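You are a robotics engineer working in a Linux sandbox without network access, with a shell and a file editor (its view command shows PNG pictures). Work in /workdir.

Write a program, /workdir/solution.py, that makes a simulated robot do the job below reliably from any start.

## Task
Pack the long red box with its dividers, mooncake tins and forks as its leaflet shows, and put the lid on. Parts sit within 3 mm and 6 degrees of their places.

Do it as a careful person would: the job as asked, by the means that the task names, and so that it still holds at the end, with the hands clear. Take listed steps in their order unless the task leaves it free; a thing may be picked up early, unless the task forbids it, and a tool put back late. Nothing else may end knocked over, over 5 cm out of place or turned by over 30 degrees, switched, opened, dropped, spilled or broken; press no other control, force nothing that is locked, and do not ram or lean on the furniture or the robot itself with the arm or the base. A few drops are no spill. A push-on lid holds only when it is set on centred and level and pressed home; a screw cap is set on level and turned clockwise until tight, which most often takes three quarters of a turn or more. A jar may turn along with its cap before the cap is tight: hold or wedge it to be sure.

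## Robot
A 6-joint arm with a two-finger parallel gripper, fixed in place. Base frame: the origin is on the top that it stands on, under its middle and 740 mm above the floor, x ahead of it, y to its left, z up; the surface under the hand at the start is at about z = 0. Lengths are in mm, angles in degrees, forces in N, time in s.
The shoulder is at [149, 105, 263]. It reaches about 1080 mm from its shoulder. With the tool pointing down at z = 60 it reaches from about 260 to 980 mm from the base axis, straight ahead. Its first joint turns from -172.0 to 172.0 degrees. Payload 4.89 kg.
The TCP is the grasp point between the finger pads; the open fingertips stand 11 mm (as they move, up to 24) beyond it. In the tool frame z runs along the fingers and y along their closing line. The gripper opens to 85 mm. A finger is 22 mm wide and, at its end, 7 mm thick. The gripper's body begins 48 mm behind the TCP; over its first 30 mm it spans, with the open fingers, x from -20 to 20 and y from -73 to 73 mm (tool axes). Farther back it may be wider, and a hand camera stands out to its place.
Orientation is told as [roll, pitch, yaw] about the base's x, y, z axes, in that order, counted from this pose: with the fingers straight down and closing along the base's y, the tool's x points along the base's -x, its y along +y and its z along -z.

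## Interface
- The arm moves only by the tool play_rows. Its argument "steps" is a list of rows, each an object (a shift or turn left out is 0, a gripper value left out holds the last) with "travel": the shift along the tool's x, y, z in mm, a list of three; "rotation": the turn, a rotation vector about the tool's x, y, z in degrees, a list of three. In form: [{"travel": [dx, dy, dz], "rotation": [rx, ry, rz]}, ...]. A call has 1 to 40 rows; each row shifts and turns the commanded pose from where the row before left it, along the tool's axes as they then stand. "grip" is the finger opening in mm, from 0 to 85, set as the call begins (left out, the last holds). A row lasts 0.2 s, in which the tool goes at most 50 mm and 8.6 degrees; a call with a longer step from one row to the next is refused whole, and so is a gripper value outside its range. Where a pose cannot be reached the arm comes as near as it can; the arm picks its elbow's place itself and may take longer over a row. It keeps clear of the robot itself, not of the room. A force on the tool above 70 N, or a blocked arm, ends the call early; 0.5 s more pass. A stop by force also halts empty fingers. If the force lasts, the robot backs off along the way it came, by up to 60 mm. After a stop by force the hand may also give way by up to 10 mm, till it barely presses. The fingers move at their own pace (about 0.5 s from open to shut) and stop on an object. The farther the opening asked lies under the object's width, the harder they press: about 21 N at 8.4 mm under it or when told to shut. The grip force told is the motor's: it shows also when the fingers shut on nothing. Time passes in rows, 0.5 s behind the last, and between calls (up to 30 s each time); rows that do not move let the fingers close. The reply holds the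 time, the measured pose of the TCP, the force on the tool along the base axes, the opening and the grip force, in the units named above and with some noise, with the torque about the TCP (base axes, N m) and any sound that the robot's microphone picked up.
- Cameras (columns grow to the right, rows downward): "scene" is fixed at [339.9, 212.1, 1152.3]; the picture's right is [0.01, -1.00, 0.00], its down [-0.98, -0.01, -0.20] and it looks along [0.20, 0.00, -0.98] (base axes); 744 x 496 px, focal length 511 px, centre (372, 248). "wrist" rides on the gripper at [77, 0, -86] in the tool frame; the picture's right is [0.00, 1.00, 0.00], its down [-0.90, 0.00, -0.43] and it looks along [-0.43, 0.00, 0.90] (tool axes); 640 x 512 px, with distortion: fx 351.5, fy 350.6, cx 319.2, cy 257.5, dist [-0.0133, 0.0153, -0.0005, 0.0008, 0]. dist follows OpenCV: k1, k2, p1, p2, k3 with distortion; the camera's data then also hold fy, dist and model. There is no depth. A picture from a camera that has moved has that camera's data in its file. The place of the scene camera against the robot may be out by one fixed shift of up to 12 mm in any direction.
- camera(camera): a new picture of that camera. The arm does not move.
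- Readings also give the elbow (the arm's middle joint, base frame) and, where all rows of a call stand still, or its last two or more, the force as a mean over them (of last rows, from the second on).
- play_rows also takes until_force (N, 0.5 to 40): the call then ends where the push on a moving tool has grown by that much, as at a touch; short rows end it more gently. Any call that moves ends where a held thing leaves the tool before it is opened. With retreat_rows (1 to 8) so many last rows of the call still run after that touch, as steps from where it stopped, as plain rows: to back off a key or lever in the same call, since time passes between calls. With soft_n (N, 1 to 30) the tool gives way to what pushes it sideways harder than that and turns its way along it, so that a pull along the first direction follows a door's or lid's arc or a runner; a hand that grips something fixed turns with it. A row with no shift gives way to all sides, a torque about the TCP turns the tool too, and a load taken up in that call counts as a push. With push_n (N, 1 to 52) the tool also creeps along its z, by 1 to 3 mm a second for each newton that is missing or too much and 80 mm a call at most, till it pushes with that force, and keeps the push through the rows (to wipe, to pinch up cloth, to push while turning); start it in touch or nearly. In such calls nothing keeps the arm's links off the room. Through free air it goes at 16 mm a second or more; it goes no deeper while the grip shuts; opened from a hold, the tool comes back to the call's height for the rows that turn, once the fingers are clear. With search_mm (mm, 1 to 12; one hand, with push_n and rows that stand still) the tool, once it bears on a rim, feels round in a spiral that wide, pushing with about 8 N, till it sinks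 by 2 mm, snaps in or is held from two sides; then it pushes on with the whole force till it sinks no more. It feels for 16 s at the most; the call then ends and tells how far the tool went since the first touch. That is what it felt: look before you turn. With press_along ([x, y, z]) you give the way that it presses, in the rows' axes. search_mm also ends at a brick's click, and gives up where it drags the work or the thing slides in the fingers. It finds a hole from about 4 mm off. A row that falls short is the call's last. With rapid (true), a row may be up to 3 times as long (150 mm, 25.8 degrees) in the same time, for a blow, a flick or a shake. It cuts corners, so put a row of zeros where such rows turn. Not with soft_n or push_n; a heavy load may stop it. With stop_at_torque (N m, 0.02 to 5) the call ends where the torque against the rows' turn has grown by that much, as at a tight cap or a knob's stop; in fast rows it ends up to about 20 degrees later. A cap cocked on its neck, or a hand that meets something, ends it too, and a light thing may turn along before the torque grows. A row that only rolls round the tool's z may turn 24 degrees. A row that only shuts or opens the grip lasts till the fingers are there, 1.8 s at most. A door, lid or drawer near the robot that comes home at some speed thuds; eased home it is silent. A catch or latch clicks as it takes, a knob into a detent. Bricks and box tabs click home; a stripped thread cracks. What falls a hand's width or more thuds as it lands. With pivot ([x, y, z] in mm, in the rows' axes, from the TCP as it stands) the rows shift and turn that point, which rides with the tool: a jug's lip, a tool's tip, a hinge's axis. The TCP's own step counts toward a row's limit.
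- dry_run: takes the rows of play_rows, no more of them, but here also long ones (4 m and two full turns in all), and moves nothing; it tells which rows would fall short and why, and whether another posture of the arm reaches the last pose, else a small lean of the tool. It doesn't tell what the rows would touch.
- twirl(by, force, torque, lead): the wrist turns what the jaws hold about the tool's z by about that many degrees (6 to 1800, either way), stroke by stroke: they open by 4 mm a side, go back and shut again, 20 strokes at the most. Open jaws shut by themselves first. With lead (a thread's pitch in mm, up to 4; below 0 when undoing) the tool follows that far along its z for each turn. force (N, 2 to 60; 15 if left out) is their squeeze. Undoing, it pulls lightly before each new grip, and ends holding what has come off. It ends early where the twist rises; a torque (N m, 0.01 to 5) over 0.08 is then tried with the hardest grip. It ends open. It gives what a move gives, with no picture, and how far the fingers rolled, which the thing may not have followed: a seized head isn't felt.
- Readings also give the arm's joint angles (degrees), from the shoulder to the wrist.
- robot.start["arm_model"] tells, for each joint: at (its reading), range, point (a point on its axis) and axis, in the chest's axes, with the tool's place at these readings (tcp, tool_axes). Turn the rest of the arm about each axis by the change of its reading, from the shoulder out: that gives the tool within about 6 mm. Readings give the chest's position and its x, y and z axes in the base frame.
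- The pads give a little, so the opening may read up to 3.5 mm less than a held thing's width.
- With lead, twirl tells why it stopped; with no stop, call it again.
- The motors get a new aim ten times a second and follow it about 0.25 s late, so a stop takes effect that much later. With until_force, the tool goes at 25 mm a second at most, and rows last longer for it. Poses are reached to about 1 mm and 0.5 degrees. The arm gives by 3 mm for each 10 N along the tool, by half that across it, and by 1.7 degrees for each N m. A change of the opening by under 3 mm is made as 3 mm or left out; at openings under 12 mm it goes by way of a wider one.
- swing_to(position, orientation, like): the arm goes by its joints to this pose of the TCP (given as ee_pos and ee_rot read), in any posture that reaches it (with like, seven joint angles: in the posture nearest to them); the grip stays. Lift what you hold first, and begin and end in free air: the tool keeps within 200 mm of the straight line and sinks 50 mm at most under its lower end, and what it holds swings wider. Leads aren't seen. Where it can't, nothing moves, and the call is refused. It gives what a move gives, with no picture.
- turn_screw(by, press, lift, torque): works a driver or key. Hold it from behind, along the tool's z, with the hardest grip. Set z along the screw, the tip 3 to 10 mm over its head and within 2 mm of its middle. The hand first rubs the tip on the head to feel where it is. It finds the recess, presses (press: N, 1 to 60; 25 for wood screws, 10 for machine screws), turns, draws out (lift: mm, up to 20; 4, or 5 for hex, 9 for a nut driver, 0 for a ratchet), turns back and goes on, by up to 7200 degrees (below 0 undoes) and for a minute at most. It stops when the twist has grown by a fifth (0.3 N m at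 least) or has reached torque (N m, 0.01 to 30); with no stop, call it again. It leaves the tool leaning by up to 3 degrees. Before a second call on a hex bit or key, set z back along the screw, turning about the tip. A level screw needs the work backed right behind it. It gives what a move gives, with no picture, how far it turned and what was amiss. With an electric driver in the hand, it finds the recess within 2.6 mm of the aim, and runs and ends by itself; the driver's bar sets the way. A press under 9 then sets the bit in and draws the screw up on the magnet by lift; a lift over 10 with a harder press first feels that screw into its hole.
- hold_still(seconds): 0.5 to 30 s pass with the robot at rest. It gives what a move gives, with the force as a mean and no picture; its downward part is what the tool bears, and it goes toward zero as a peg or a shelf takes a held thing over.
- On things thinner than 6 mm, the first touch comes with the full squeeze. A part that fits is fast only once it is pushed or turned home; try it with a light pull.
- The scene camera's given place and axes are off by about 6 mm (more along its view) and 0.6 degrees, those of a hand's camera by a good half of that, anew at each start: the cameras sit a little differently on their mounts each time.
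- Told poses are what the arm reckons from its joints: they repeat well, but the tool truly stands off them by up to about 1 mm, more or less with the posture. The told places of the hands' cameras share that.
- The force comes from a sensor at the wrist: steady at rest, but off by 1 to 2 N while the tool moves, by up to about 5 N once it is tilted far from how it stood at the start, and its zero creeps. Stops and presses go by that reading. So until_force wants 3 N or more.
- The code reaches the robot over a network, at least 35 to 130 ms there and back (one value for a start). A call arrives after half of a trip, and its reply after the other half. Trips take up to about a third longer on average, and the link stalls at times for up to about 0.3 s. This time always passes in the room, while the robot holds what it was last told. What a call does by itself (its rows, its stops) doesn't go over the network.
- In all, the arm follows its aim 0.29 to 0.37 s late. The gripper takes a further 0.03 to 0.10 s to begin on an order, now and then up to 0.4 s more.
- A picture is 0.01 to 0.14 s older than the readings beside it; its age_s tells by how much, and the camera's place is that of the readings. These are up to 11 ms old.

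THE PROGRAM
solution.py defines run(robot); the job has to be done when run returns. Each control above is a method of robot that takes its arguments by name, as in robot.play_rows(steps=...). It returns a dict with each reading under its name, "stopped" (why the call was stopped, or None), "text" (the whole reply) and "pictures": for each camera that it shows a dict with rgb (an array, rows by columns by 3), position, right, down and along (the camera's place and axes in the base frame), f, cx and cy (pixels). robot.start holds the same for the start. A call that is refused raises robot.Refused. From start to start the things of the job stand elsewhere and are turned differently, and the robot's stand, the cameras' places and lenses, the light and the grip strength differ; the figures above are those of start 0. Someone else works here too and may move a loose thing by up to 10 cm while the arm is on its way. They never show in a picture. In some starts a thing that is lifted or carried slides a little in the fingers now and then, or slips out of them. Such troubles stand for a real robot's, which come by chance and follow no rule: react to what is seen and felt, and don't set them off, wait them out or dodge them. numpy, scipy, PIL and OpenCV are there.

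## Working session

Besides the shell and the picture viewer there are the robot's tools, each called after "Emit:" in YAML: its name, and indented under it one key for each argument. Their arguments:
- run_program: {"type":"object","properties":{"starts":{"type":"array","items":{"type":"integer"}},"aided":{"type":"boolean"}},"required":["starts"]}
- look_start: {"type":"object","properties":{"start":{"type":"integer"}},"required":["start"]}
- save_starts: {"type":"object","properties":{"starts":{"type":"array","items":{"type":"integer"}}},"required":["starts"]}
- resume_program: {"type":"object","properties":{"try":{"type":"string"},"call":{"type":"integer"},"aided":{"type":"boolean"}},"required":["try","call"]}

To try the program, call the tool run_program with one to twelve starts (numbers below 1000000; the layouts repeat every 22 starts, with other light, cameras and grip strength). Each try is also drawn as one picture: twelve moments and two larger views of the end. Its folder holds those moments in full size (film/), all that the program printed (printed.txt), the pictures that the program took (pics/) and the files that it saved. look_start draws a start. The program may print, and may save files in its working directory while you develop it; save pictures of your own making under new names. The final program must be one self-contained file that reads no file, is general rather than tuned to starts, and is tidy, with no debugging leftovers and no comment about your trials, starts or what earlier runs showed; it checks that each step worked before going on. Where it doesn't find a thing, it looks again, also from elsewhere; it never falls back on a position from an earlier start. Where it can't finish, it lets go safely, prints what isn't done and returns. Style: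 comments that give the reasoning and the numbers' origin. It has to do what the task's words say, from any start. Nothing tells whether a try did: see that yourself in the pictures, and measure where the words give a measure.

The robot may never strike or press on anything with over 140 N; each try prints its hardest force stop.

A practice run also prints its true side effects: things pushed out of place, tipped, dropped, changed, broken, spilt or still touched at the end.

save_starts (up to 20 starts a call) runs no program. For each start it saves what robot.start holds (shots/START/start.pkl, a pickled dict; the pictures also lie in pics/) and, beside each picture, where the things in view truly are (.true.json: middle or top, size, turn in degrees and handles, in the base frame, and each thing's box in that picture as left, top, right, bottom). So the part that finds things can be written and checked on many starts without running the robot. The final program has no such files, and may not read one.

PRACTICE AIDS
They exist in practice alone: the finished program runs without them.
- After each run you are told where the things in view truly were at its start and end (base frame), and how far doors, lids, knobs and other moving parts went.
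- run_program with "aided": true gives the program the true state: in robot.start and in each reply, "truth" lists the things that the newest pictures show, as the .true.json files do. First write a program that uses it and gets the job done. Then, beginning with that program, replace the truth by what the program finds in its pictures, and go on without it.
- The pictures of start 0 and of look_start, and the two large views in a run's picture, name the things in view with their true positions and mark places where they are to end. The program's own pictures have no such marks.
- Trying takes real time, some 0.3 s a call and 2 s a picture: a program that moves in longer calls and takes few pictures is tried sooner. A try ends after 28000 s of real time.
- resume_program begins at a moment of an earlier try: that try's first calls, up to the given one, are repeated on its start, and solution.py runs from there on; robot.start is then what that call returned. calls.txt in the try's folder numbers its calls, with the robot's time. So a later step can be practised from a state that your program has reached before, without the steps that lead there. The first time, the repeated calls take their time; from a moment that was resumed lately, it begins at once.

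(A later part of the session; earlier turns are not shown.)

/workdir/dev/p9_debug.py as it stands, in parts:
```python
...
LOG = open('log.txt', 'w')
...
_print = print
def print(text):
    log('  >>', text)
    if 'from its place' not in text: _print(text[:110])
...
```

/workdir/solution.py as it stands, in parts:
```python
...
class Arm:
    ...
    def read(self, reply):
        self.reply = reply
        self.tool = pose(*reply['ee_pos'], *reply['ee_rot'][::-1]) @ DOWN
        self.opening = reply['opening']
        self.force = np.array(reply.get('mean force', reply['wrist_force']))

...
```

Emit:
run_program:
  starts: [19,5,8,10,11,12,13,14]
  aided: true

```text
start 19: the program crashed; ended at 0 s after 0 calls; force stops 0; side effects: none; picture: runs/016_start19/film.png
truly, at the start (base frame, mm): long red box middle [492.0, -103.0, 17.0], turned 106.0 degrees; long gold divider middle [254.0, -249.0, 18.0], turned -104.0 degrees; short gold divider middle [238.0, -168.0, 18.0], turned -104.0 degrees; short gold divider middle [201.0, -313.0, 18.0], turned -104.0 degrees; short gold divider middle [167.0, -304.0, 18.0], turned -104.0 degrees; fork carton middle [200.0, -158.0, 28.0], turned 166.0 degrees; red mooncake tin middle [697.0, -132.0, 21.0], turned 92.0 degrees; red mooncake tin middle [807.0, -363.0, 21.0], turned 114.0 degrees; gold mooncake tin middle [885.0, -90.0, 21.0], turned -177.0 degrees; gold mooncake tin middle [935.0, -437.0, 21.0], turned -121.0 degrees; green mooncake tin middle [837.0, -502.0, 21.0], turned 175.0 degrees; green mooncake tin middle [720.0, -398.0, 21.0], turned 141.0 degrees; blue mooncake tin middle [905.0, -197.0, 21.0], turned -68.0 degrees; blue mooncake tin middle [902.0, -303.0, 21.0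], turned 99.0 degrees; long red lid middle [479.0, -415.0, 32.0], turned 179.0 degrees; gift set leaflet middle [499.0, -652.0, 133.0], turned -178.0 degrees
truly, at the end (base frame, mm): long red box middle [492.0, -103.0, 17.0], turned 106.0 degrees; long gold divider middle [254.0, -249.0, 18.0], turned -104.0 degrees; short gold divider middle [238.0, -168.0, 18.0], turned -104.0 degrees; short gold divider middle [201.0, -313.0, 18.0], turned -104.0 degrees; short gold divider middle [167.0, -304.0, 18.0], turned -104.0 degrees; fork carton middle [200.0, -158.0, 28.0], turned 166.0 degrees; red mooncake tin middle [697.0, -132.0, 21.0], turned 92.0 degrees; red mooncake tin middle [807.0, -363.0, 21.0], turned 114.0 degrees; gold mooncake tin middle [885.0, -90.0, 21.0], turned -177.0 degrees; gold mooncake tin middle [935.0, -437.0, 21.0], turned -121.0 degrees; green mooncake tin middle [837.0, -502.0, 21.0], turned 175.0 degrees; green mooncake tin middle [720.0, -398.0, 21.0], turned 141.0 degrees; blue mooncake tin middle [905.0, -197.0, 21.0], turned -68.0 degrees; blue mooncake tin middle [902.0, -303.0, 21.0], turned 99.0 degrees; long red lid middle [479.0, -415.0, 32.0], turned 179.0 degrees; gift set leaflet middle [499.0, -652.0, 133.0], turned -178.0 degrees
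Traceback (most recent call last):
  File "solution.py", line 1831, in run
    try: _run(Spy(robot))
         ~~~~^^^^^^^^^^^^
  File "solution.py", line 1757, in run
    packer.run()
    ~~~~~~~~~~^^
  File "solution.py", line 1725, in run
    bench.survey()
    ~~~~~~~~~~~~^^
  File "solution.py", line 1299, in survey
    visited = [(self.middle, self.overview(self.middle).eye)]
                             ~~~~~~~~~~~~~^^^^^^^^^^^^^
  File "solution.py", line 1798, in g
    log(f"{name} #{STATE['n']} t={self.arm.reply['time_s']} cpu={time.process_time():.0f}", show(self, *a))
    ~~~^^^^^^^^^^^^^^^^^^^^^^^^^^^^^^^^^^^^^^^^^^^^^^^^^^^^^^^^^^^^^^^^^^^^^^^^^^^^^^^^^^^^^^^^^^^^^^^^^^^^
  File "solution.py", line 1771, in log
    print(*a, file=LOG, flush=True)
    ~~~~~^^^^^^^^^^^^^^^^^^^^^^^^^^
TypeError: print() got an unexpected keyword argument 'file'

start 5: the program crashed; ended at 0 s after 0 calls; force stops 0; side effects: none; picture: runs/016_start5/film.png
truly, at the start (base frame, mm): long red box middle [150.0, -442.0, 17.0], turned -47.0 degrees; long gold divider middle [255.0, -659.0, 18.0], turned 3.0 degrees; short gold divider middle [182.0, -698.0, 18.0], turned 3.0 degrees; short gold divider middle [331.0, -690.0, 18.0], turned 3.0 degrees; short gold divider middle [333.0, -725.0, 18.0], turned 3.0 degrees; fork carton middle [184.0, -738.0, 28.0], turned -87.0 degrees; red mooncake tin middle [445.0, -169.0, 21.0], turned 79.0 degrees; red mooncake tin middle [368.0, -75.0, 21.0], turned 26.0 degrees; gold mooncake tin middle [243.0, -65.0, 21.0], turned 174.0 degrees; gold mooncake tin middle [359.0, -173.0, 21.0], turned -9.0 degrees; green mooncake tin middle [207.0, 80.0, 21.0], turned -180.0 degrees; green mooncake tin middle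 [251.0, -195.0, 21.0], turned -63.0 degrees; blue mooncake tin middle [444.0, 108.0, 21.0], turned 123.0 degrees; blue mooncake tin middle [533.0, -97.0, 21.0], turned 110.0 degrees; long red lid middle [431.0, -397.0, 32.0], turned 102.0 degrees; divider holder middle [257.0, -701.0, 7.0], turned -87.0 degrees
truly, at the end (base frame, mm): long red box middle [150.0, -442.0, 17.0], turned -47.0 degrees; long gold divider middle [255.0, -659.0, 18.0], turned 3.0 degrees; short gold divider middle [182.0, -698.0, 18.0], turned 3.0 degrees; short gold divider middle [331.0, -690.0, 18.0], turned 3.0 degrees; short gold divider middle [333.0, -725.0, 18.0], turned 3.0 degrees; fork carton middle [184.0, -738.0, 28.0], turned -87.0 degrees; red mooncake tin middle [445.0, -169.0, 21.0], turned 79.0 degrees; red mooncake tin middle [368.0, -75.0, 21.0], turned 26.0 degrees; gold mooncake tin middle [243.0, -65.0, 21.0], turned 174.0 degrees; gold mooncake tin middle [359.0, -173.0, 21.0], turned -9.0 degrees; green mooncake tin middle [207.0, 80.0, 21.0], turned -180.0 degrees; green mooncake tin middle [251.0, -195.0, 21.0], turned -63.0 degrees; blue mooncake tin middle [444.0, 108.0, 21.0], turned 123.0 degrees; blue mooncake tin middle [533.0, -97.0, 21.0], turned 110.0 degrees; long red lid middle [431.0, -397.0, 32.0], turned 102.0 degrees; divider holder middle [257.0, -701.0, 7.0], turned -87.0 degrees
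Traceback (most recent call last):
  File "solution.py", line 1831, in run
    try: _run(Spy(robot))
         ~~~~^^^^^^^^^^^^
  File "solution.py", line 1757, in run
    packer.run()
    ~~~~~~~~~~^^
  File "solution.py", line 1725, in run
    bench.survey()
    ~~~~~~~~~~~~^^
  File "solution.py", line 1299, in survey
    visited = [(self.middle, self.overview(self.middle).eye)]
                             ~~~~~~~~~~~~~^^^^^^^^^^^^^
  File "solution.py", line 1798, in g
    log(f"{name} #{STATE['n']} t={self.arm.reply['time_s']} cpu={time.process_time():.0f}", show(self, *a))
    ~~~^^^^^^^^^^^^^^^^^^^^^^^^^^^^^^^^^^^^^^^^^^^^^^^^^^^^^^^^^^^^^^^^^^^^^^^^^^^^^^^^^^^^^^^^^^^^^^^^^^^^
  File "solution.py", line 1771, in log
    print(*a, file=LOG, flush=True)
    ~~~~~^^^^^^^^^^^^^^^^^^^^^^^^^^
TypeError: print() got an unexpected keyword argument 'file'

start 8: the program crashed; ended at 0 s after 0 calls; force stops 0; side effects: none; picture: runs/016_start8/film.png
truly, at the start (base frame, mm): long red box middle [504.0, -178.0, 17.0], turned 16.0 degrees; long gold divider middle [261.0, -245.0, 18.0], turned -77.0 degrees; short gold divider middle [210.0, -180.0, 18.0], turned -77.0 degrees; short gold divider middle [244.0, -326.0, 18.0], turned -77.0 degrees; short gold divider middle [210.0, -334.0, 18.0], turned -77.0 degrees; fork carton middle [171.0, -189.0, 28.0], turned -167.0 degrees; red mooncake tin middle [968.0, -141.0, 21.0], turned -28.0 degrees; red mooncake tin middle [691.0, -410.0, 21.0], turned -29.0 degrees; gold mooncake tin middle [768.0, -203.0, 21.0], turned 139.0 degrees; gold mooncake tin middle [858.0, -253.0, 21.0], turned -123.0 degrees; green mooncake tin middle [838.0, -471.0, 21.0], turned -41.0 degrees; green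 mooncake tin middle [1000.0, -322.0, 21.0], turned -14.0 degrees; blue mooncake tin middle [992.0, -449.0, 21.0], turned -79.0 degrees; blue mooncake tin middle [759.0, -313.0, 21.0], turned -4.0 degrees; long red lid middle [484.0, -440.0, 32.0], turned -180.0 degrees; gift set leaflet middle [432.0, -649.0, 133.0], turned -174.0 degrees
truly, at the end (base frame, mm): long red box middle [504.0, -178.0, 17.0], turned 16.0 degrees; long gold divider middle [261.0, -245.0, 18.0], turned -77.0 degrees; short gold divider middle [210.0, -180.0, 18.0], turned -77.0 degrees; short gold divider middle [244.0, -326.0, 18.0], turned -77.0 degrees; short gold divider middle [210.0, -334.0, 18.0], turned -77.0 degrees; fork carton middle [171.0, -189.0, 28.0], turned -167.0 degrees; red mooncake tin middle [968.0, -141.0, 21.0], turned -28.0 degrees; red mooncake tin middle [691.0, -410.0, 21.0], turned -29.0 degrees; gold mooncake tin middle [768.0, -203.0, 21.0], turned 139.0 degrees; gold mooncake tin middle [858.0, -253.0, 21.0], turned -123.0 degrees; green mooncake tin middle [838.0, -471.0, 21.0], turned -41.0 degrees; green mooncake tin middle [1000.0, -322.0, 21.0], turned -14.0 degrees; blue mooncake tin middle [992.0, -449.0, 21.0], turned -79.0 degrees; blue mooncake tin middle [759.0, -313.0, 21.0], turned -4.0 degrees; long red lid middle [484.0, -440.0, 32.0], turned -180.0 degrees; gift set leaflet middle [432.0, -649.0, 133.0], turned -174.0 degrees
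Traceback (most recent call last):
  File "solution.py", line 1831, in run
    try: _run(Spy(robot))
         ~~~~^^^^^^^^^^^^
  File "solution.py", line 1757, in run
    packer.run()
    ~~~~~~~~~~^^
  File "solution.py", line 1725, in run
    bench.survey()
    ~~~~~~~~~~~~^^
  File "solution.py", line 1299, in survey
    visited = [(self.middle, self.overview(self.middle).eye)]
                             ~~~~~~~~~~~~~^^^^^^^^^^^^^
  File "solution.py", line 1798, in g
    log(f"{name} #{STATE['n']} t={self.arm.reply['time_s']} cpu={time.process_time():.0f}", show(self, *a))
    ~~~^^^^^^^^^^^^^^^^^^^^^^^^^^^^^^^^^^^^^^^^^^^^^^^^^^^^^^^^^^^^^^^^^^^^^^^^^^^^^^^^^^^^^^^^^^^^^^^^^^^^
  File "solution.py", line 1771, in log
    print(*a, file=LOG, flush=True)
    ~~~~~^^^^^^^^^^^^^^^^^^^^^^^^^^
TypeError: print() got an unexpected keyword argument 'file'

start 10: the program crashed; ended at 0 s after 0 calls; force stops 0; side effects: none; picture: runs/016_start10/film.png
truly, at the start (base frame, mm): long red box middle [513.0, -159.0, 17.0], turned 107.0 degrees; long gold divider middle [295.0, -382.0, 18.0], turned -91.0 degrees; short gold divider middle [262.0, -306.0, 18.0], turned -91.0 degrees; short gold divider middle [259.0, -456.0, 18.0], turned -91.0 degrees; short gold divider middle [224.0, -456.0, 18.0], turned -91.0 degrees; fork carton middle [210.0, -143.0, 19.0], turned -150.0 degrees; red mooncake tin middle [835.0, -474.0, 21.0], turned -121.0 degrees; red mooncake tin middle [709.0, -416.0, 21.0], turned 39.0 degrees; gold mooncake tin middle [783.0, -231.0, 21.0], turned -95.0 degrees; gold mooncake tin middle [961.0, -548.0, 21.0], turned 131.0 degrees; green mooncake tin middle [709.0, -328.0, 21.0], turned -16.0 degrees; green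 mooncake tin middle [896.0, -247.0, 21.0], turned 165.0 degrees; blue mooncake tin middle [703.0, -126.0, 21.0], turned 136.0 degrees; blue mooncake tin middle [773.0, -609.0, 21.0], turned -70.0 degrees; long red lid middle [482.0, -421.0, 32.0], turned -178.0 degrees; divider holder middle [253.0, -381.0, 7.0], turned 179.0 degrees
truly, at the end (base frame, mm): long red box middle [513.0, -159.0, 17.0], turned 107.0 degrees; long gold divider middle [295.0, -382.0, 18.0], turned -91.0 degrees; short gold divider middle [262.0, -306.0, 18.0], turned -91.0 degrees; short gold divider middle [259.0, -456.0, 18.0], turned -91.0 degrees; short gold divider middle [224.0, -456.0, 18.0], turned -91.0 degrees; fork carton middle [210.0, -143.0, 19.0], turned -150.0 degrees; red mooncake tin middle [835.0, -474.0, 21.0], turned -121.0 degrees; red mooncake tin middle [709.0, -416.0, 21.0], turned 39.0 degrees; gold mooncake tin middle [783.0, -231.0, 21.0], turned -95.0 degrees; gold mooncake tin middle [961.0, -548.0, 21.0], turned 131.0 degrees; green mooncake tin middle [709.0, -328.0, 21.0], turned -16.0 degrees; green mooncake tin middle [896.0, -247.0, 21.0], turned 165.0 degrees; blue mooncake tin middle [703.0, -126.0, 21.0], turned 136.0 degrees; blue mooncake tin middle [773.0, -609.0, 21.0], turned -70.0 degrees; long red lid middle [482.0, -421.0, 32.0], turned -178.0 degrees; divider holder middle [253.0, -381.0, 7.0], turned 179.0 degrees
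Traceback (most recent call last):
  File "solution.py", line 1831, in run
    try: _run(Spy(robot))
         ~~~~^^^^^^^^^^^^
  File "solution.py", line 1757, in run
    packer.run()
    ~~~~~~~~~~^^
  File "solution.py", line 1725, in run
    bench.survey()
    ~~~~~~~~~~~~^^
  File "solution.py", line 1299, in survey
    visited = [(self.middle, self.overview(self.middle).eye)]
                             ~~~~~~~~~~~~~^^^^^^^^^^^^^
  File "solution.py", line 1798, in g
    log(f"{name} #{STATE['n']} t={self.arm.reply['time_s']} cpu={time.process_time():.0f}", show(self, *a))
    ~~~^^^^^^^^^^^^^^^^^^^^^^^^^^^^^^^^^^^^^^^^^^^^^^^^^^^^^^^^^^^^^^^^^^^^^^^^^^^^^^^^^^^^^^^^^^^^^^^^^^^^
  File "solution.py", line 1771, in log
    print(*a, file=LOG, flush=True)
    ~~~~~^^^^^^^^^^^^^^^^^^^^^^^^^^
TypeError: print() got an unexpected keyword argument 'file'

start 11: the program crashed; ended at 0 s after 0 calls; force stops 0; side effects: none; picture: runs/016_start11/film.png
truly, at the start (base frame, mm): long red box middle [409.0, -143.0, 17.0], turned 90.0 degrees; long gold divider middle [230.0, -356.0, 18.0], turned -94.0 degrees; short gold divider middle [200.0, -279.0, 18.0], turned -94.0 degrees; short gold divider middle [189.0, -429.0, 18.0], turned -94.0 degrees; short gold divider middle [155.0, -426.0, 18.0], turned -94.0 degrees; fork carton middle [160.0, -276.0, 28.0], turned 176.0 degrees; red mooncake tin middle [849.0, -534.0, 21.0], turned 81.0 degrees; red mooncake tin middle [694.0, -163.0, 21.0], turned 13.0 degrees; gold mooncake tin middle [768.0, -407.0, 21.0], turned 52.0 degrees; gold mooncake tin middle [995.0, -445.0, 21.0], turned -125.0 degrees; green mooncake tin middle [591.0, -177.0, 21.0], turned 83.0 degrees; green mooncake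 tin middle [734.0, -278.0, 21.0], turned 83.0 degrees; blue mooncake tin middle [809.0, -110.0, 21.0], turned -13.0 degrees; blue mooncake tin middle [815.0, -282.0, 21.0], turned -129.0 degrees; long red lid middle [446.0, -426.0, 32.0], turned -179.0 degrees; lantern post middle [80.0, -410.0, 53.0], turned -180.0 degrees
truly, at the end (base frame, mm): long red box middle [409.0, -143.0, 17.0], turned 90.0 degrees; long gold divider middle [230.0, -356.0, 18.0], turned -94.0 degrees; short gold divider middle [200.0, -279.0, 18.0], turned -94.0 degrees; short gold divider middle [189.0, -429.0, 18.0], turned -94.0 degrees; short gold divider middle [155.0, -426.0, 18.0], turned -94.0 degrees; fork carton middle [160.0, -276.0, 28.0], turned 176.0 degrees; red mooncake tin middle [849.0, -534.0, 21.0], turned 81.0 degrees; red mooncake tin middle [694.0, -163.0, 21.0], turned 13.0 degrees; gold mooncake tin middle [768.0, -407.0, 21.0], turned 52.0 degrees; gold mooncake tin middle [995.0, -445.0, 21.0], turned -125.0 degrees; green mooncake tin middle [591.0, -177.0, 21.0], turned 83.0 degrees; green mooncake tin middle [734.0, -278.0, 21.0], turned 83.0 degrees; blue mooncake tin middle [809.0, -110.0, 21.0], turned -13.0 degrees; blue mooncake tin middle [815.0, -282.0, 21.0], turned -129.0 degrees; long red lid middle [446.0, -426.0, 32.0], turned -179.0 degrees; lantern post middle [80.0, -410.0, 53.0], turned -180.0 degrees
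Traceback (most recent call last):
  File "solution.py", line 1831, in run
    try: _run(Spy(robot))
         ~~~~^^^^^^^^^^^^
  File "solution.py", line 1757, in run
    packer.run()
    ~~~~~~~~~~^^
  File "solution.py", line 1725, in run
    bench.survey()
    ~~~~~~~~~~~~^^
  File "solution.py", line 1299, in survey
    visited = [(self.middle, self.overview(self.middle).eye)]
                             ~~~~~~~~~~~~~^^^^^^^^^^^^^
  File "solution.py", line 1798, in g
    log(f"{name} #{STATE['n']} t={self.arm.reply['time_s']} cpu={time.process_time():.0f}", show(self, *a))
    ~~~^^^^^^^^^^^^^^^^^^^^^^^^^^^^^^^^^^^^^^^^^^^^^^^^^^^^^^^^^^^^^^^^^^^^^^^^^^^^^^^^^^^^^^^^^^^^^^^^^^^^
  File "solution.py", line 1771, in log
    print(*a, file=LOG, flush=True)
    ~~~~~^^^^^^^^^^^^^^^^^^^^^^^^^^
TypeError: print() got an unexpected keyword argument 'file'

start 12: the program crashed; ended at 0 s after 0 calls; force stops 0; side effects: none; picture: runs/016_start12/film.png
truly, at the start (base frame, mm): long red box middle [413.0, 120.0, 17.0], turned -125.0 degrees; long gold divider middle [319.0, -102.0, 18.0], turned -56.0 degrees; short gold divider middle [248.0, -60.0, 18.0], turned -56.0 degrees; short gold divider middle [333.0, -184.0, 18.0], turned -56.0 degrees; short gold divider middle [304.0, -203.0, 18.0], turned -56.0 degrees; fork carton middle [215.0, -82.0, 28.0], turned -146.0 degrees; red mooncake tin middle [914.0, 217.0, 21.0], turned 103.0 degrees; red mooncake tin middle [744.0, 390.0, 21.0], turned 5.0 degrees; gold mooncake tin middle [661.0, 229.0, 21.0], turned 99.0 degrees; gold mooncake tin middle [1010.0, 100.0, 21.0], turned 36.0 degrees; green mooncake tin middle [603.0, 318.0, 21.0], turned -9.0 degrees; green mooncake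 tin middle [919.0, 40.0, 21.0], turned 16.0 degrees; blue mooncake tin middle [843.0, 145.0, 21.0], turned 104.0 degrees; blue mooncake tin middle [727.0, 151.0, 21.0], turned 153.0 degrees; long red lid middle [578.0, -41.0, 32.0], turned -132.0 degrees; divider holder middle [284.0, -126.0, 7.0], turned -146.0 degrees
truly, at the end (base frame, mm): long red box middle [413.0, 120.0, 17.0], turned -125.0 degrees; long gold divider middle [319.0, -102.0, 18.0], turned -56.0 degrees; short gold divider middle [248.0, -60.0, 18.0], turned -56.0 degrees; short gold divider middle [333.0, -184.0, 18.0], turned -56.0 degrees; short gold divider middle [304.0, -203.0, 18.0], turned -56.0 degrees; fork carton middle [215.0, -82.0, 28.0], turned -146.0 degrees; red mooncake tin middle [914.0, 217.0, 21.0], turned 103.0 degrees; red mooncake tin middle [744.0, 390.0, 21.0], turned 5.0 degrees; gold mooncake tin middle [661.0, 229.0, 21.0], turned 99.0 degrees; gold mooncake tin middle [1010.0, 100.0, 21.0], turned 36.0 degrees; green mooncake tin middle [603.0, 318.0, 21.0], turned -9.0 degrees; green mooncake tin middle [919.0, 40.0, 21.0], turned 16.0 degrees; blue mooncake tin middle [843.0, 145.0, 21.0], turned 104.0 degrees; blue mooncake tin middle [727.0, 151.0, 21.0], turned 153.0 degrees; long red lid middle [578.0, -41.0, 32.0], turned -132.0 degrees; divider holder middle [284.0, -126.0, 7.0], turned -146.0 degrees
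Traceback (most recent call last):
  File "solution.py", line 1831, in run
    try: _run(Spy(robot))
         ~~~~^^^^^^^^^^^^
  File "solution.py", line 1757, in run
    packer.run()
    ~~~~~~~~~~^^
  File "solution.py", line 1725, in run
    bench.survey()
    ~~~~~~~~~~~~^^
  File "solution.py", line 1299, in survey
    visited = [(self.middle, self.overview(self.middle).eye)]
                             ~~~~~~~~~~~~~^^^^^^^^^^^^^
  File "solution.py", line 1798, in g
    log(f"{name} #{STATE['n']} t={self.arm.reply['time_s']} cpu={time.process_time():.0f}", show(self, *a))
    ~~~^^^^^^^^^^^^^^^^^^^^^^^^^^^^^^^^^^^^^^^^^^^^^^^^^^^^^^^^^^^^^^^^^^^^^^^^^^^^^^^^^^^^^^^^^^^^^^^^^^^^
  File "solution.py", line 1771, in log
    print(*a, file=LOG, flush=True)
    ~~~~~^^^^^^^^^^^^^^^^^^^^^^^^^^
TypeError: print() got an unexpected keyword argument 'file'

start 13: the program crashed; ended at 0 s after 0 calls; force stops 0; side effects: none; picture: runs/016_start13/film.png
truly, at the start (base frame, mm): long red box middle [476.0, -220.0, 17.0], turned -175.0 degrees; long gold divider middle [250.0, -327.0, 18.0], turned -84.0 degrees; short gold divider middle [207.0, -256.0, 18.0], turned -84.0 degrees; short gold divider middle [223.0, -406.0, 18.0], turned -84.0 degrees; short gold divider middle [188.0, -409.0, 18.0], turned -84.0 degrees; fork carton middle [167.0, -261.0, 28.0], turned -174.0 degrees; red mooncake tin middle [596.0, -79.0, 21.0], turned 71.0 degrees; red mooncake tin middle [680.0, -227.0, 21.0], turned -12.0 degrees; gold mooncake tin middle [826.0, -340.0, 21.0], turned 64.0 degrees; gold mooncake tin middle [1014.0, -374.0, 21.0], turned -55.0 degrees; green mooncake tin middle [679.0, -495.0, 21.0], turned -16.0 degrees; green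 mooncake tin middle [838.0, -244.0, 21.0], turned -82.0 degrees; blue mooncake tin middle [713.0, -396.0, 21.0], turned -76.0 degrees; blue mooncake tin middle [966.0, -477.0, 21.0], turned 116.0 degrees; long red lid middle [478.0, -451.0, 32.0], turned 179.0 degrees
truly, at the end (base frame, mm): long red box middle [476.0, -220.0, 17.0], turned -175.0 degrees; long gold divider middle [250.0, -327.0, 18.0], turned -84.0 degrees; short gold divider middle [207.0, -256.0, 18.0], turned -84.0 degrees; short gold divider middle [223.0, -406.0, 18.0], turned -84.0 degrees; short gold divider middle [188.0, -409.0, 18.0], turned -84.0 degrees; fork carton middle [167.0, -261.0, 28.0], turned -174.0 degrees; red mooncake tin middle [596.0, -79.0, 21.0], turned 71.0 degrees; red mooncake tin middle [680.0, -227.0, 21.0], turned -12.0 degrees; gold mooncake tin middle [826.0, -340.0, 21.0], turned 64.0 degrees; gold mooncake tin middle [1014.0, -374.0, 21.0], turned -55.0 degrees; green mooncake tin middle [679.0, -495.0, 21.0], turned -16.0 degrees; green mooncake tin middle [838.0, -244.0, 21.0], turned -82.0 degrees; blue mooncake tin middle [713.0, -396.0, 21.0], turned -76.0 degrees; blue mooncake tin middle [966.0, -477.0, 21.0], turned 116.0 degrees; long red lid middle [478.0, -451.0, 32.0], turned 179.0 degrees
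Traceback (most recent call last):
  File "solution.py", line 1831, in run
    try: _run(Spy(robot))
         ~~~~^^^^^^^^^^^^
  File "solution.py", line 1757, in run
    packer.run()
    ~~~~~~~~~~^^
  File "solution.py", line 1725, in run
    bench.survey()
    ~~~~~~~~~~~~^^
  File "solution.py", line 1299, in survey
    visited = [(self.middle, self.overview(self.middle).eye)]
                             ~~~~~~~~~~~~~^^^^^^^^^^^^^
  File "solution.py", line 1798, in g
    log(f"{name} #{STATE['n']} t={self.arm.reply['time_s']} cpu={time.process_time():.0f}", show(self, *a))
    ~~~^^^^^^^^^^^^^^^^^^^^^^^^^^^^^^^^^^^^^^^^^^^^^^^^^^^^^^^^^^^^^^^^^^^^^^^^^^^^^^^^^^^^^^^^^^^^^^^^^^^^
  File "solution.py", line 1771, in log
    print(*a, file=LOG, flush=True)
    ~~~~~^^^^^^^^^^^^^^^^^^^^^^^^^^
TypeError: print() got an unexpected keyword argument 'file'

start 14: the program crashed; ended at 0 s after 0 calls; force stops 0; side effects: none; picture: runs/016_start14/film.png
truly, at the start (base frame, mm): long red box middle [450.0, 269.0, 17.0], turned -174.0 degrees; long gold divider middle [373.0, -30.0, 18.0], turned -50.0 degrees; short gold divider middle [298.0, 6.0, 18.0], turned -50.0 degrees; short gold divider middle [394.0, -110.0, 18.0], turned -50.0 degrees; short gold divider middle [367.0, -132.0, 18.0], turned -50.0 degrees; fork carton middle [267.0, -20.0, 28.0], turned -140.0 degrees; red mooncake tin middle [779.0, 242.0, 21.0], turned 105.0 degrees; red mooncake tin middle [992.0, 284.0, 21.0], turned 28.0 degrees; gold mooncake tin middle [567.0, 476.0, 21.0], turned 93.0 degrees; gold mooncake tin middle [873.0, 377.0, 21.0], turned -43.0 degrees; green mooncake tin middle [928.0, 92.0, 21.0], turned 164.0 degrees; green mooncake tin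 middle [931.0, 223.0, 21.0], turned 72.0 degrees; blue mooncake tin middle [681.0, 412.0, 21.0], turned 78.0 degrees; blue mooncake tin middle [720.0, 318.0, 21.0], turned 84.0 degrees; long red lid middle [614.0, 49.0, 32.0], turned -142.0 degrees; lantern post middle [347.0, -233.0, 53.0], turned -135.0 degrees
truly, at the end (base frame, mm): long red box middle [450.0, 269.0, 17.0], turned -174.0 degrees; long gold divider middle [373.0, -30.0, 18.0], turned -50.0 degrees; short gold divider middle [298.0, 6.0, 18.0], turned -50.0 degrees; short gold divider middle [394.0, -110.0, 18.0], turned -50.0 degrees; short gold divider middle [367.0, -132.0, 18.0], turned -50.0 degrees; fork carton middle [267.0, -20.0, 28.0], turned -140.0 degrees; red mooncake tin middle [779.0, 242.0, 21.0], turned 105.0 degrees; red mooncake tin middle [992.0, 284.0, 21.0], turned 28.0 degrees; gold mooncake tin middle [567.0, 476.0, 21.0], turned 93.0 degrees; gold mooncake tin middle [873.0, 377.0, 21.0], turned -43.0 degrees; green mooncake tin middle [928.0, 92.0, 21.0], turned 164.0 degrees; green mooncake tin middle [931.0, 223.0, 21.0], turned 72.0 degrees; blue mooncake tin middle [681.0, 412.0, 21.0], turned 78.0 degrees; blue mooncake tin middle [720.0, 318.0, 21.0], turned 84.0 degrees; long red lid middle [614.0, 49.0, 32.0], turned -142.0 degrees; lantern post middle [347.0, -233.0, 53.0], turned -135.0 degrees
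Traceback (most recent call last):
  File "solution.py", line 1831, in run
    try: _run(Spy(robot))
         ~~~~^^^^^^^^^^^^
  File "solution.py", line 1757, in run
    packer.run()
    ~~~~~~~~~~^^
  File "solution.py", line 1725, in run
    bench.survey()
    ~~~~~~~~~~~~^^
  File "solution.py", line 1299, in survey
    visited = [(self.middle, self.overview(self.middle).eye)]
                             ~~~~~~~~~~~~~^^^^^^^^^^^^^
  File "solution.py", line 1798, in g
    log(f"{name} #{STATE['n']} t={self.arm.reply['time_s']} cpu={time.process_time():.0f}", show(self, *a))
    ~~~^^^^^^^^^^^^^^^^^^^^^^^^^^^^^^^^^^^^^^^^^^^^^^^^^^^^^^^^^^^^^^^^^^^^^^^^^^^^^^^^^^^^^^^^^^^^^^^^^^^^
  File "solution.py", line 1771, in log
    print(*a, file=LOG, flush=True)
    ~~~~~^^^^^^^^^^^^^^^^^^^^^^^^^^
TypeError: print() got an unexpected keyword argument 'file'
```

```bash
cd /workdir/dev && cat p9_debug.py && cat build.sh
```

```text
# ======== development only ========
import pickle, time, traceback
np.set_printoptions(precision=1, suppress=True, linewidth=160)
LOG = open('log.txt', 'w')
STATE = {'n': 0}; VIEWS = []
def log(*a):
    print(*a, file=LOG, flush=True)
def tw(m): return np.r_[m[:3, 3], Rotation.from_matrix(m[:3, :3]).as_rotvec(degrees=True)]
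class Spy:
    def __init__(self, robot):
        self.robot, self.start, self.Refused = robot, robot.start, robot.Refused
    def __getattr__(self, name):
        def call(**k):
            STATE['n'] += 1
            r = getattr(self.robot, name)(**k)
            if name == 'camera':
                b = STATE.get('bench'); STATE['pic'] = STATE.get('pic', 0) + 1
                log(f"  #{STATE['n']} camera {k['camera']} p{STATE['pic']}")
                if b: VIEWS.append(dict(n=STATE['n'], tool=b.arm.tool, opening=b.arm.opening, truth=r.get('truth'), t=b.arm.reply['time_s'], mount=b.mount, held=b.held and (b.things.index(b.held), b.held.in_hand), things=[(t.kind.name, t.frame) for t in b.things]))
            elif r.get('stopped') or r.get('heard') or any('reach' in key for key in r):
                log(f"  #{STATE['n']} {name} t={r.get('time_s')} pos={r.get('ee_pos')} open={r.get('opening')} F={r.get('wrist_force')} stopped={str(r.get('stopped')).replace('the force on the tool changed by as much as was asked; the commanded pose now lies on the row', 'FORCE').replace(chr(39) + 's line, as far along as the tool got', '')} heard={r.get('heard')}", [(key, r[key]) for key in r if 'reach' in key])
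            return r
        return call
_fit = fit
def fit(kind, views, frame, *a, **k):
    r = _fit(kind, views, frame, *a, **k)
    import sys
    who = sys._getframe(1).f_code.co_name
    if who not in ('measure', 'detect'): log(f'    fit[{who}] {kind} q={r[1]:.2f} d={tw(inv(frame) @ r[0])} sd={r[2]}')
    return r
def traced(cls, name, show):
    f = getattr(cls, name)
    def g(self, *a, **k):
        log(f"{name} #{STATE['n']} t={self.arm.reply['time_s']} cpu={time.process_time():.0f}", show(self, *a))
        STATE['bench'] = getattr(self, 'bench', self)
        if name in SAVE: dump(self.bench if hasattr(self, 'bench') else self, f"state{STATE['n']}.pkl")
        try:
            r = f(self, *a, **k)
            return r
        except Trouble as e:
            log(f'  TROUBLE in {name}: {e}'); raise
    setattr(cls, name, g)
SAVE = ('pack',)
def dump(b, file):
    pickle.dump(dict(things=[(t.kind.name, t.frame) for t in b.things], points=b.points.astype(np.int16), mount=b.mount, middle=b.middle, start=b.start, camera=b.camera, tool=b.arm.tool), open(file, 'wb'))
def th(t): return f'{t.kind} at {t.position} yaw {yaw_of(t.frame):.1f}'
def hd(h): return f'hold {h[:3, 3]} yaw {yaw_of(h @ DOWN):.0f} lean {tilt_of(h @ DOWN):.0f}'
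traced(Bench, 'overview', lambda s, t, *a: f'{t} missing {list(map(str, s.missing()))}')
traced(Bench, 'calibrate', lambda s: f'{len(s.points)} points')
traced(Bench, 'locate', lambda s, t: th(t))
traced(Packer, 'pack', lambda s, k, p, *a: f'{k.kind} mount {tw(s.bench.mount)}')
traced(Packer, 'take', lambda s, t, h, *a: th(t) + ' ' + hd(h))
traced(Packer, 'put', lambda s, t, g, *a: f'open {s.arm.opening} grip {s.arm.reply["grip_force"]}')
traced(Packer, 'level', lambda s, t: '')
_moved = Bench.moved
def moved(self, thing, frame):
    if gap(thing.frame, frame)[0] > 8: log(f'  MOVED {thing.kind} {tw(inv(thing.frame) @ frame)}')
    _moved(self, thing, frame)
Bench.moved = moved
traced(Packer, 'recover', lambda s: f'open {s.arm.opening} at {s.arm.tool[:3, 3]}')
_print = print
def print(text):
    log('  >>', text)
    if 'from its place' not in text: _print(text[:110])
_run = run
def run(robot):
    try: _run(Spy(robot))
    finally: pickle.dump(VIEWS, open('views.pkl', 'wb'))
    log(f'end cpu={time.process_time():.0f}')
#!/bin/bash
cd /workdir/dev
cat p1_core.py p2_vision.py p3_bench.py p4_job.py > ../solution.py
[ "$1" = final ] || cat p9_debug.py >> ../solution.py
python -c "import ast;ast.parse(open('../solution.py').read())" && python -m pyflakes ../solution.py 2>/dev/null; wc -l ../solution.py
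```

```bash
cd /workdir/dev && python - <<'E'
s=open('p9_debug.py').read()
s=s.replace("""def log(*a):
    print(*a, file=LOG, flush=True)""","""_print = print
def log(*a):
    _print(*a, file=LOG, flush=True)""")
s=s.replace("_print = print\ndef print(text):","def print(text):")
open('p9_debug.py','w').write(s)
E
./build.sh; cd /tmp && python -c "
import importlib.util,sys
sp=importlib.util.spec_from_file_location('s','/workdir/solution.py');m=importlib.util.module_from_spec(sp);sp.loader.exec_module(m);m.print('hi');m.log('a',1);print(open('log.txt').read())"
```

```text
1833 ../solution.py
hi
  >> hi
a 1
```

Emit:
run_program:
  starts: [19]
  aided: true

```text
start 19: the program ran to its end; ended at 864 s after 464 calls; force stops 0; side effects: none; picture: runs/017_start19/film.png
truly, at the start (base frame, mm): long red box middle [492.0, -103.0, 17.0], turned 106.0 degrees; long gold divider middle [254.0, -249.0, 18.0], turned -104.0 degrees; short gold divider middle [238.0, -168.0, 18.0], turned -104.0 degrees; short gold divider middle [201.0, -313.0, 18.0], turned -104.0 degrees; short gold divider middle [167.0, -304.0, 18.0], turned -104.0 degrees; fork carton middle [200.0, -158.0, 28.0], turned 166.0 degrees; red mooncake tin middle [697.0, -132.0, 21.0], turned 92.0 degrees; red mooncake tin middle [807.0, -363.0, 21.0], turned 114.0 degrees; gold mooncake tin middle [885.0, -90.0, 21.0], turned -177.0 degrees; gold mooncake tin middle [935.0, -437.0, 21.0], turned -121.0 degrees; green mooncake tin middle [837.0, -502.0, 21.0], turned 175.0 degrees; green mooncake tin middle [720.0, -398.0, 21.0], turned 141.0 degrees; blue mooncake tin middle [905.0, -197.0, 21.0], turned -68.0 degrees; blue mooncake tin middle [902.0, -303.0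, 21.0], turned 99.0 degrees; long red lid middle [479.0, -415.0, 32.0], turned 179.0 degrees; gift set leaflet middle [499.0, -652.0, 133.0], turned -178.0 degrees
truly, at the end (base frame, mm): long red lid middle [492.0, -101.0, 44.0], turned 106.0 degrees; divider holder middle [213.0, -238.0, 7.0], turned 166.0 degrees
Trying again: the long divider caught on something
The box is packed and its lid is on.
```

View /workdir/runs/017_start19/film.png

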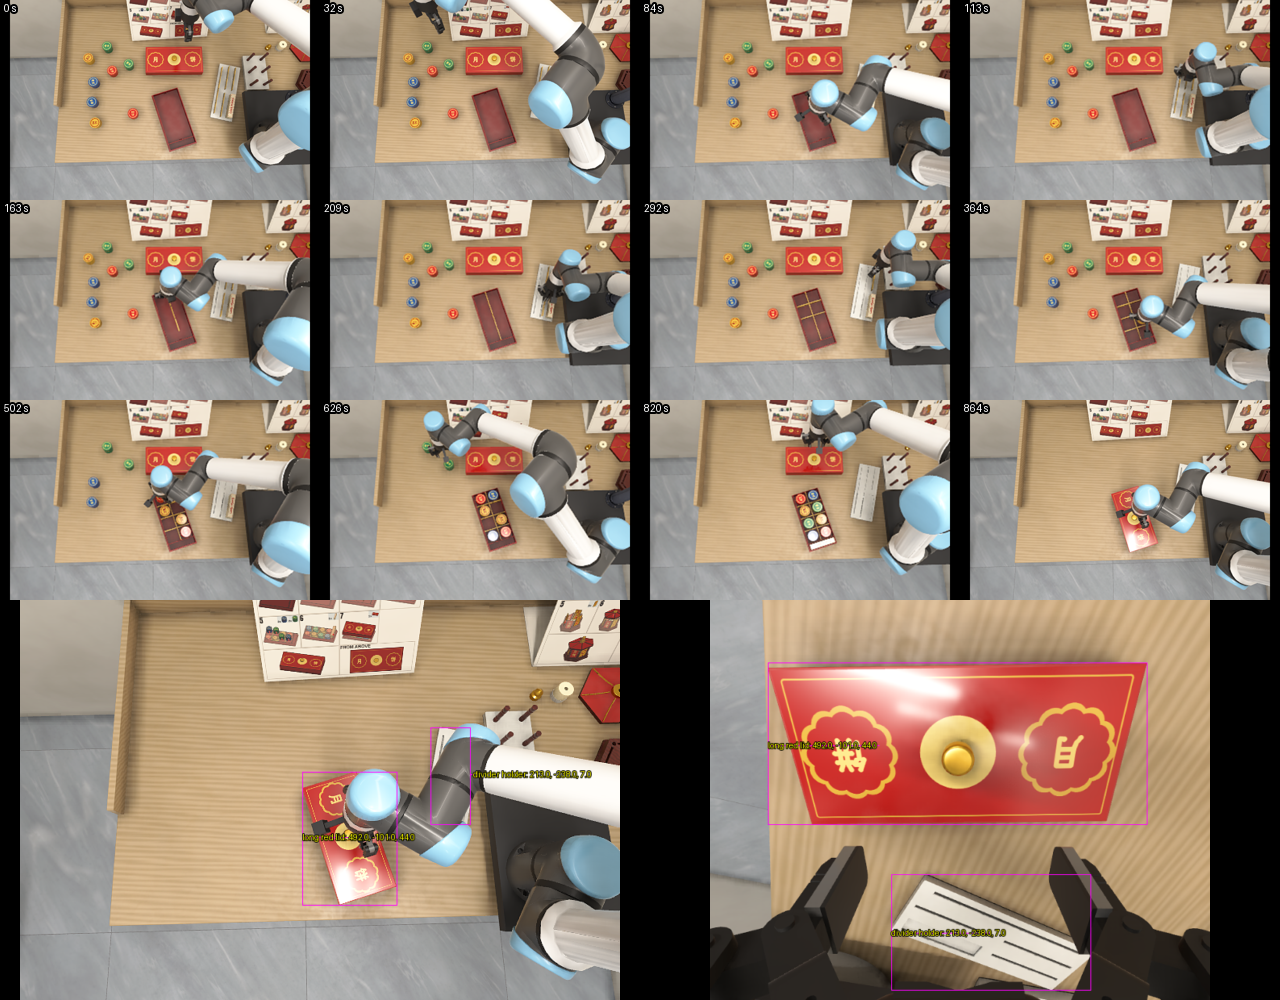

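```bash
cd /workdir/dev; python an.py ../runs/017_start19 2>&1 | tail -40; grep -n "TROUBLE\|MOVED\|>>" ../runs/017_start19/log.txt | cut -c1-170
```

```text
== ../runs/017_start19
 p 14 other new lantern post [  80. -270.   53.]
 p 27 other new lantern post [  10. -410.   53.]
 p 39 other new lantern post [  80. -410.   53.]
 p 84 t 742.7 held fork carton off [1. 1. 3.] tilt 19
 p 85 t 763.1 free fork carton off [ -1. -14.   0.] tilt 0
54:  TROUBLE in put: the long divider caught on something
55:  >> Trying again: the long divider caught on something
69:  >> long divider: 0.2 mm and 0.1 degrees from its place
89:  >> short divider: 0.9 mm and 0.3 degrees from its place
109:  >> short divider: 0.1 mm and 1.0 degrees from its place
129:  >> short divider: 0.3 mm and 0.1 degrees from its place
132:  >> short divider: 0.2 mm and 0.4 degrees from its place
135:  >> short divider: 0.8 mm and 0.3 degrees from its place
138:  >> long divider: 0.1 mm and 0.0 degrees from its place
155:  >> gold tin: 0.7 mm and 0.5 degrees from its place
172:  >> gold tin: 1.2 mm and 0.6 degrees from its place
189:  >> red tin: 0.8 mm and 0.4 degrees from its place
206:  >> red tin: 0.6 mm and 0.4 degrees from its place
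223:  >> blue tin: 1.1 mm and 0.2 degrees from its place
240:  >> blue tin: 0.6 mm and 0.3 degrees from its place
260:  >> green tin: 0.8 mm and 1.0 degrees from its place
277:  >> green tin: 1.1 mm and 0.6 degrees from its place
291:  MOVED fork carton [ -1.3 -13.7  -0.   -0.    0.    0.5]
305:  >> fork carton: 1.0 mm and 0.0 degrees from its place
308:  >> green tin: 1.0 mm and 0.4 degrees from its place
311:  >> green tin: 1.4 mm and 1.2 degrees from its place
314:  >> blue tin: 0.9 mm and 0.5 degrees from its place
317:  >> blue tin: 1.0 mm and 0.1 degrees from its place
323:  >> blue tin: 1.0 mm and 0.2 degrees from its place
326:  >> red tin: 1.4 mm and 0.7 degrees from its place
329:  >> red tin: 2.8 mm and 0.7 degrees from its place
335:  >> red tin: 1.0 mm and 0.7 degrees from its place
338:  >> gold tin: 0.4 mm and 0.2 degrees from its place
344:  >> gold tin: 1.1 mm and 0.6 degrees from its place
347:  >> gold tin: 0.9 mm and 0.3 degrees from its place
368:  >> lid: 0.7 mm and 0.8 degrees from its place
369:  >> The box is packed and its lid is on.
```

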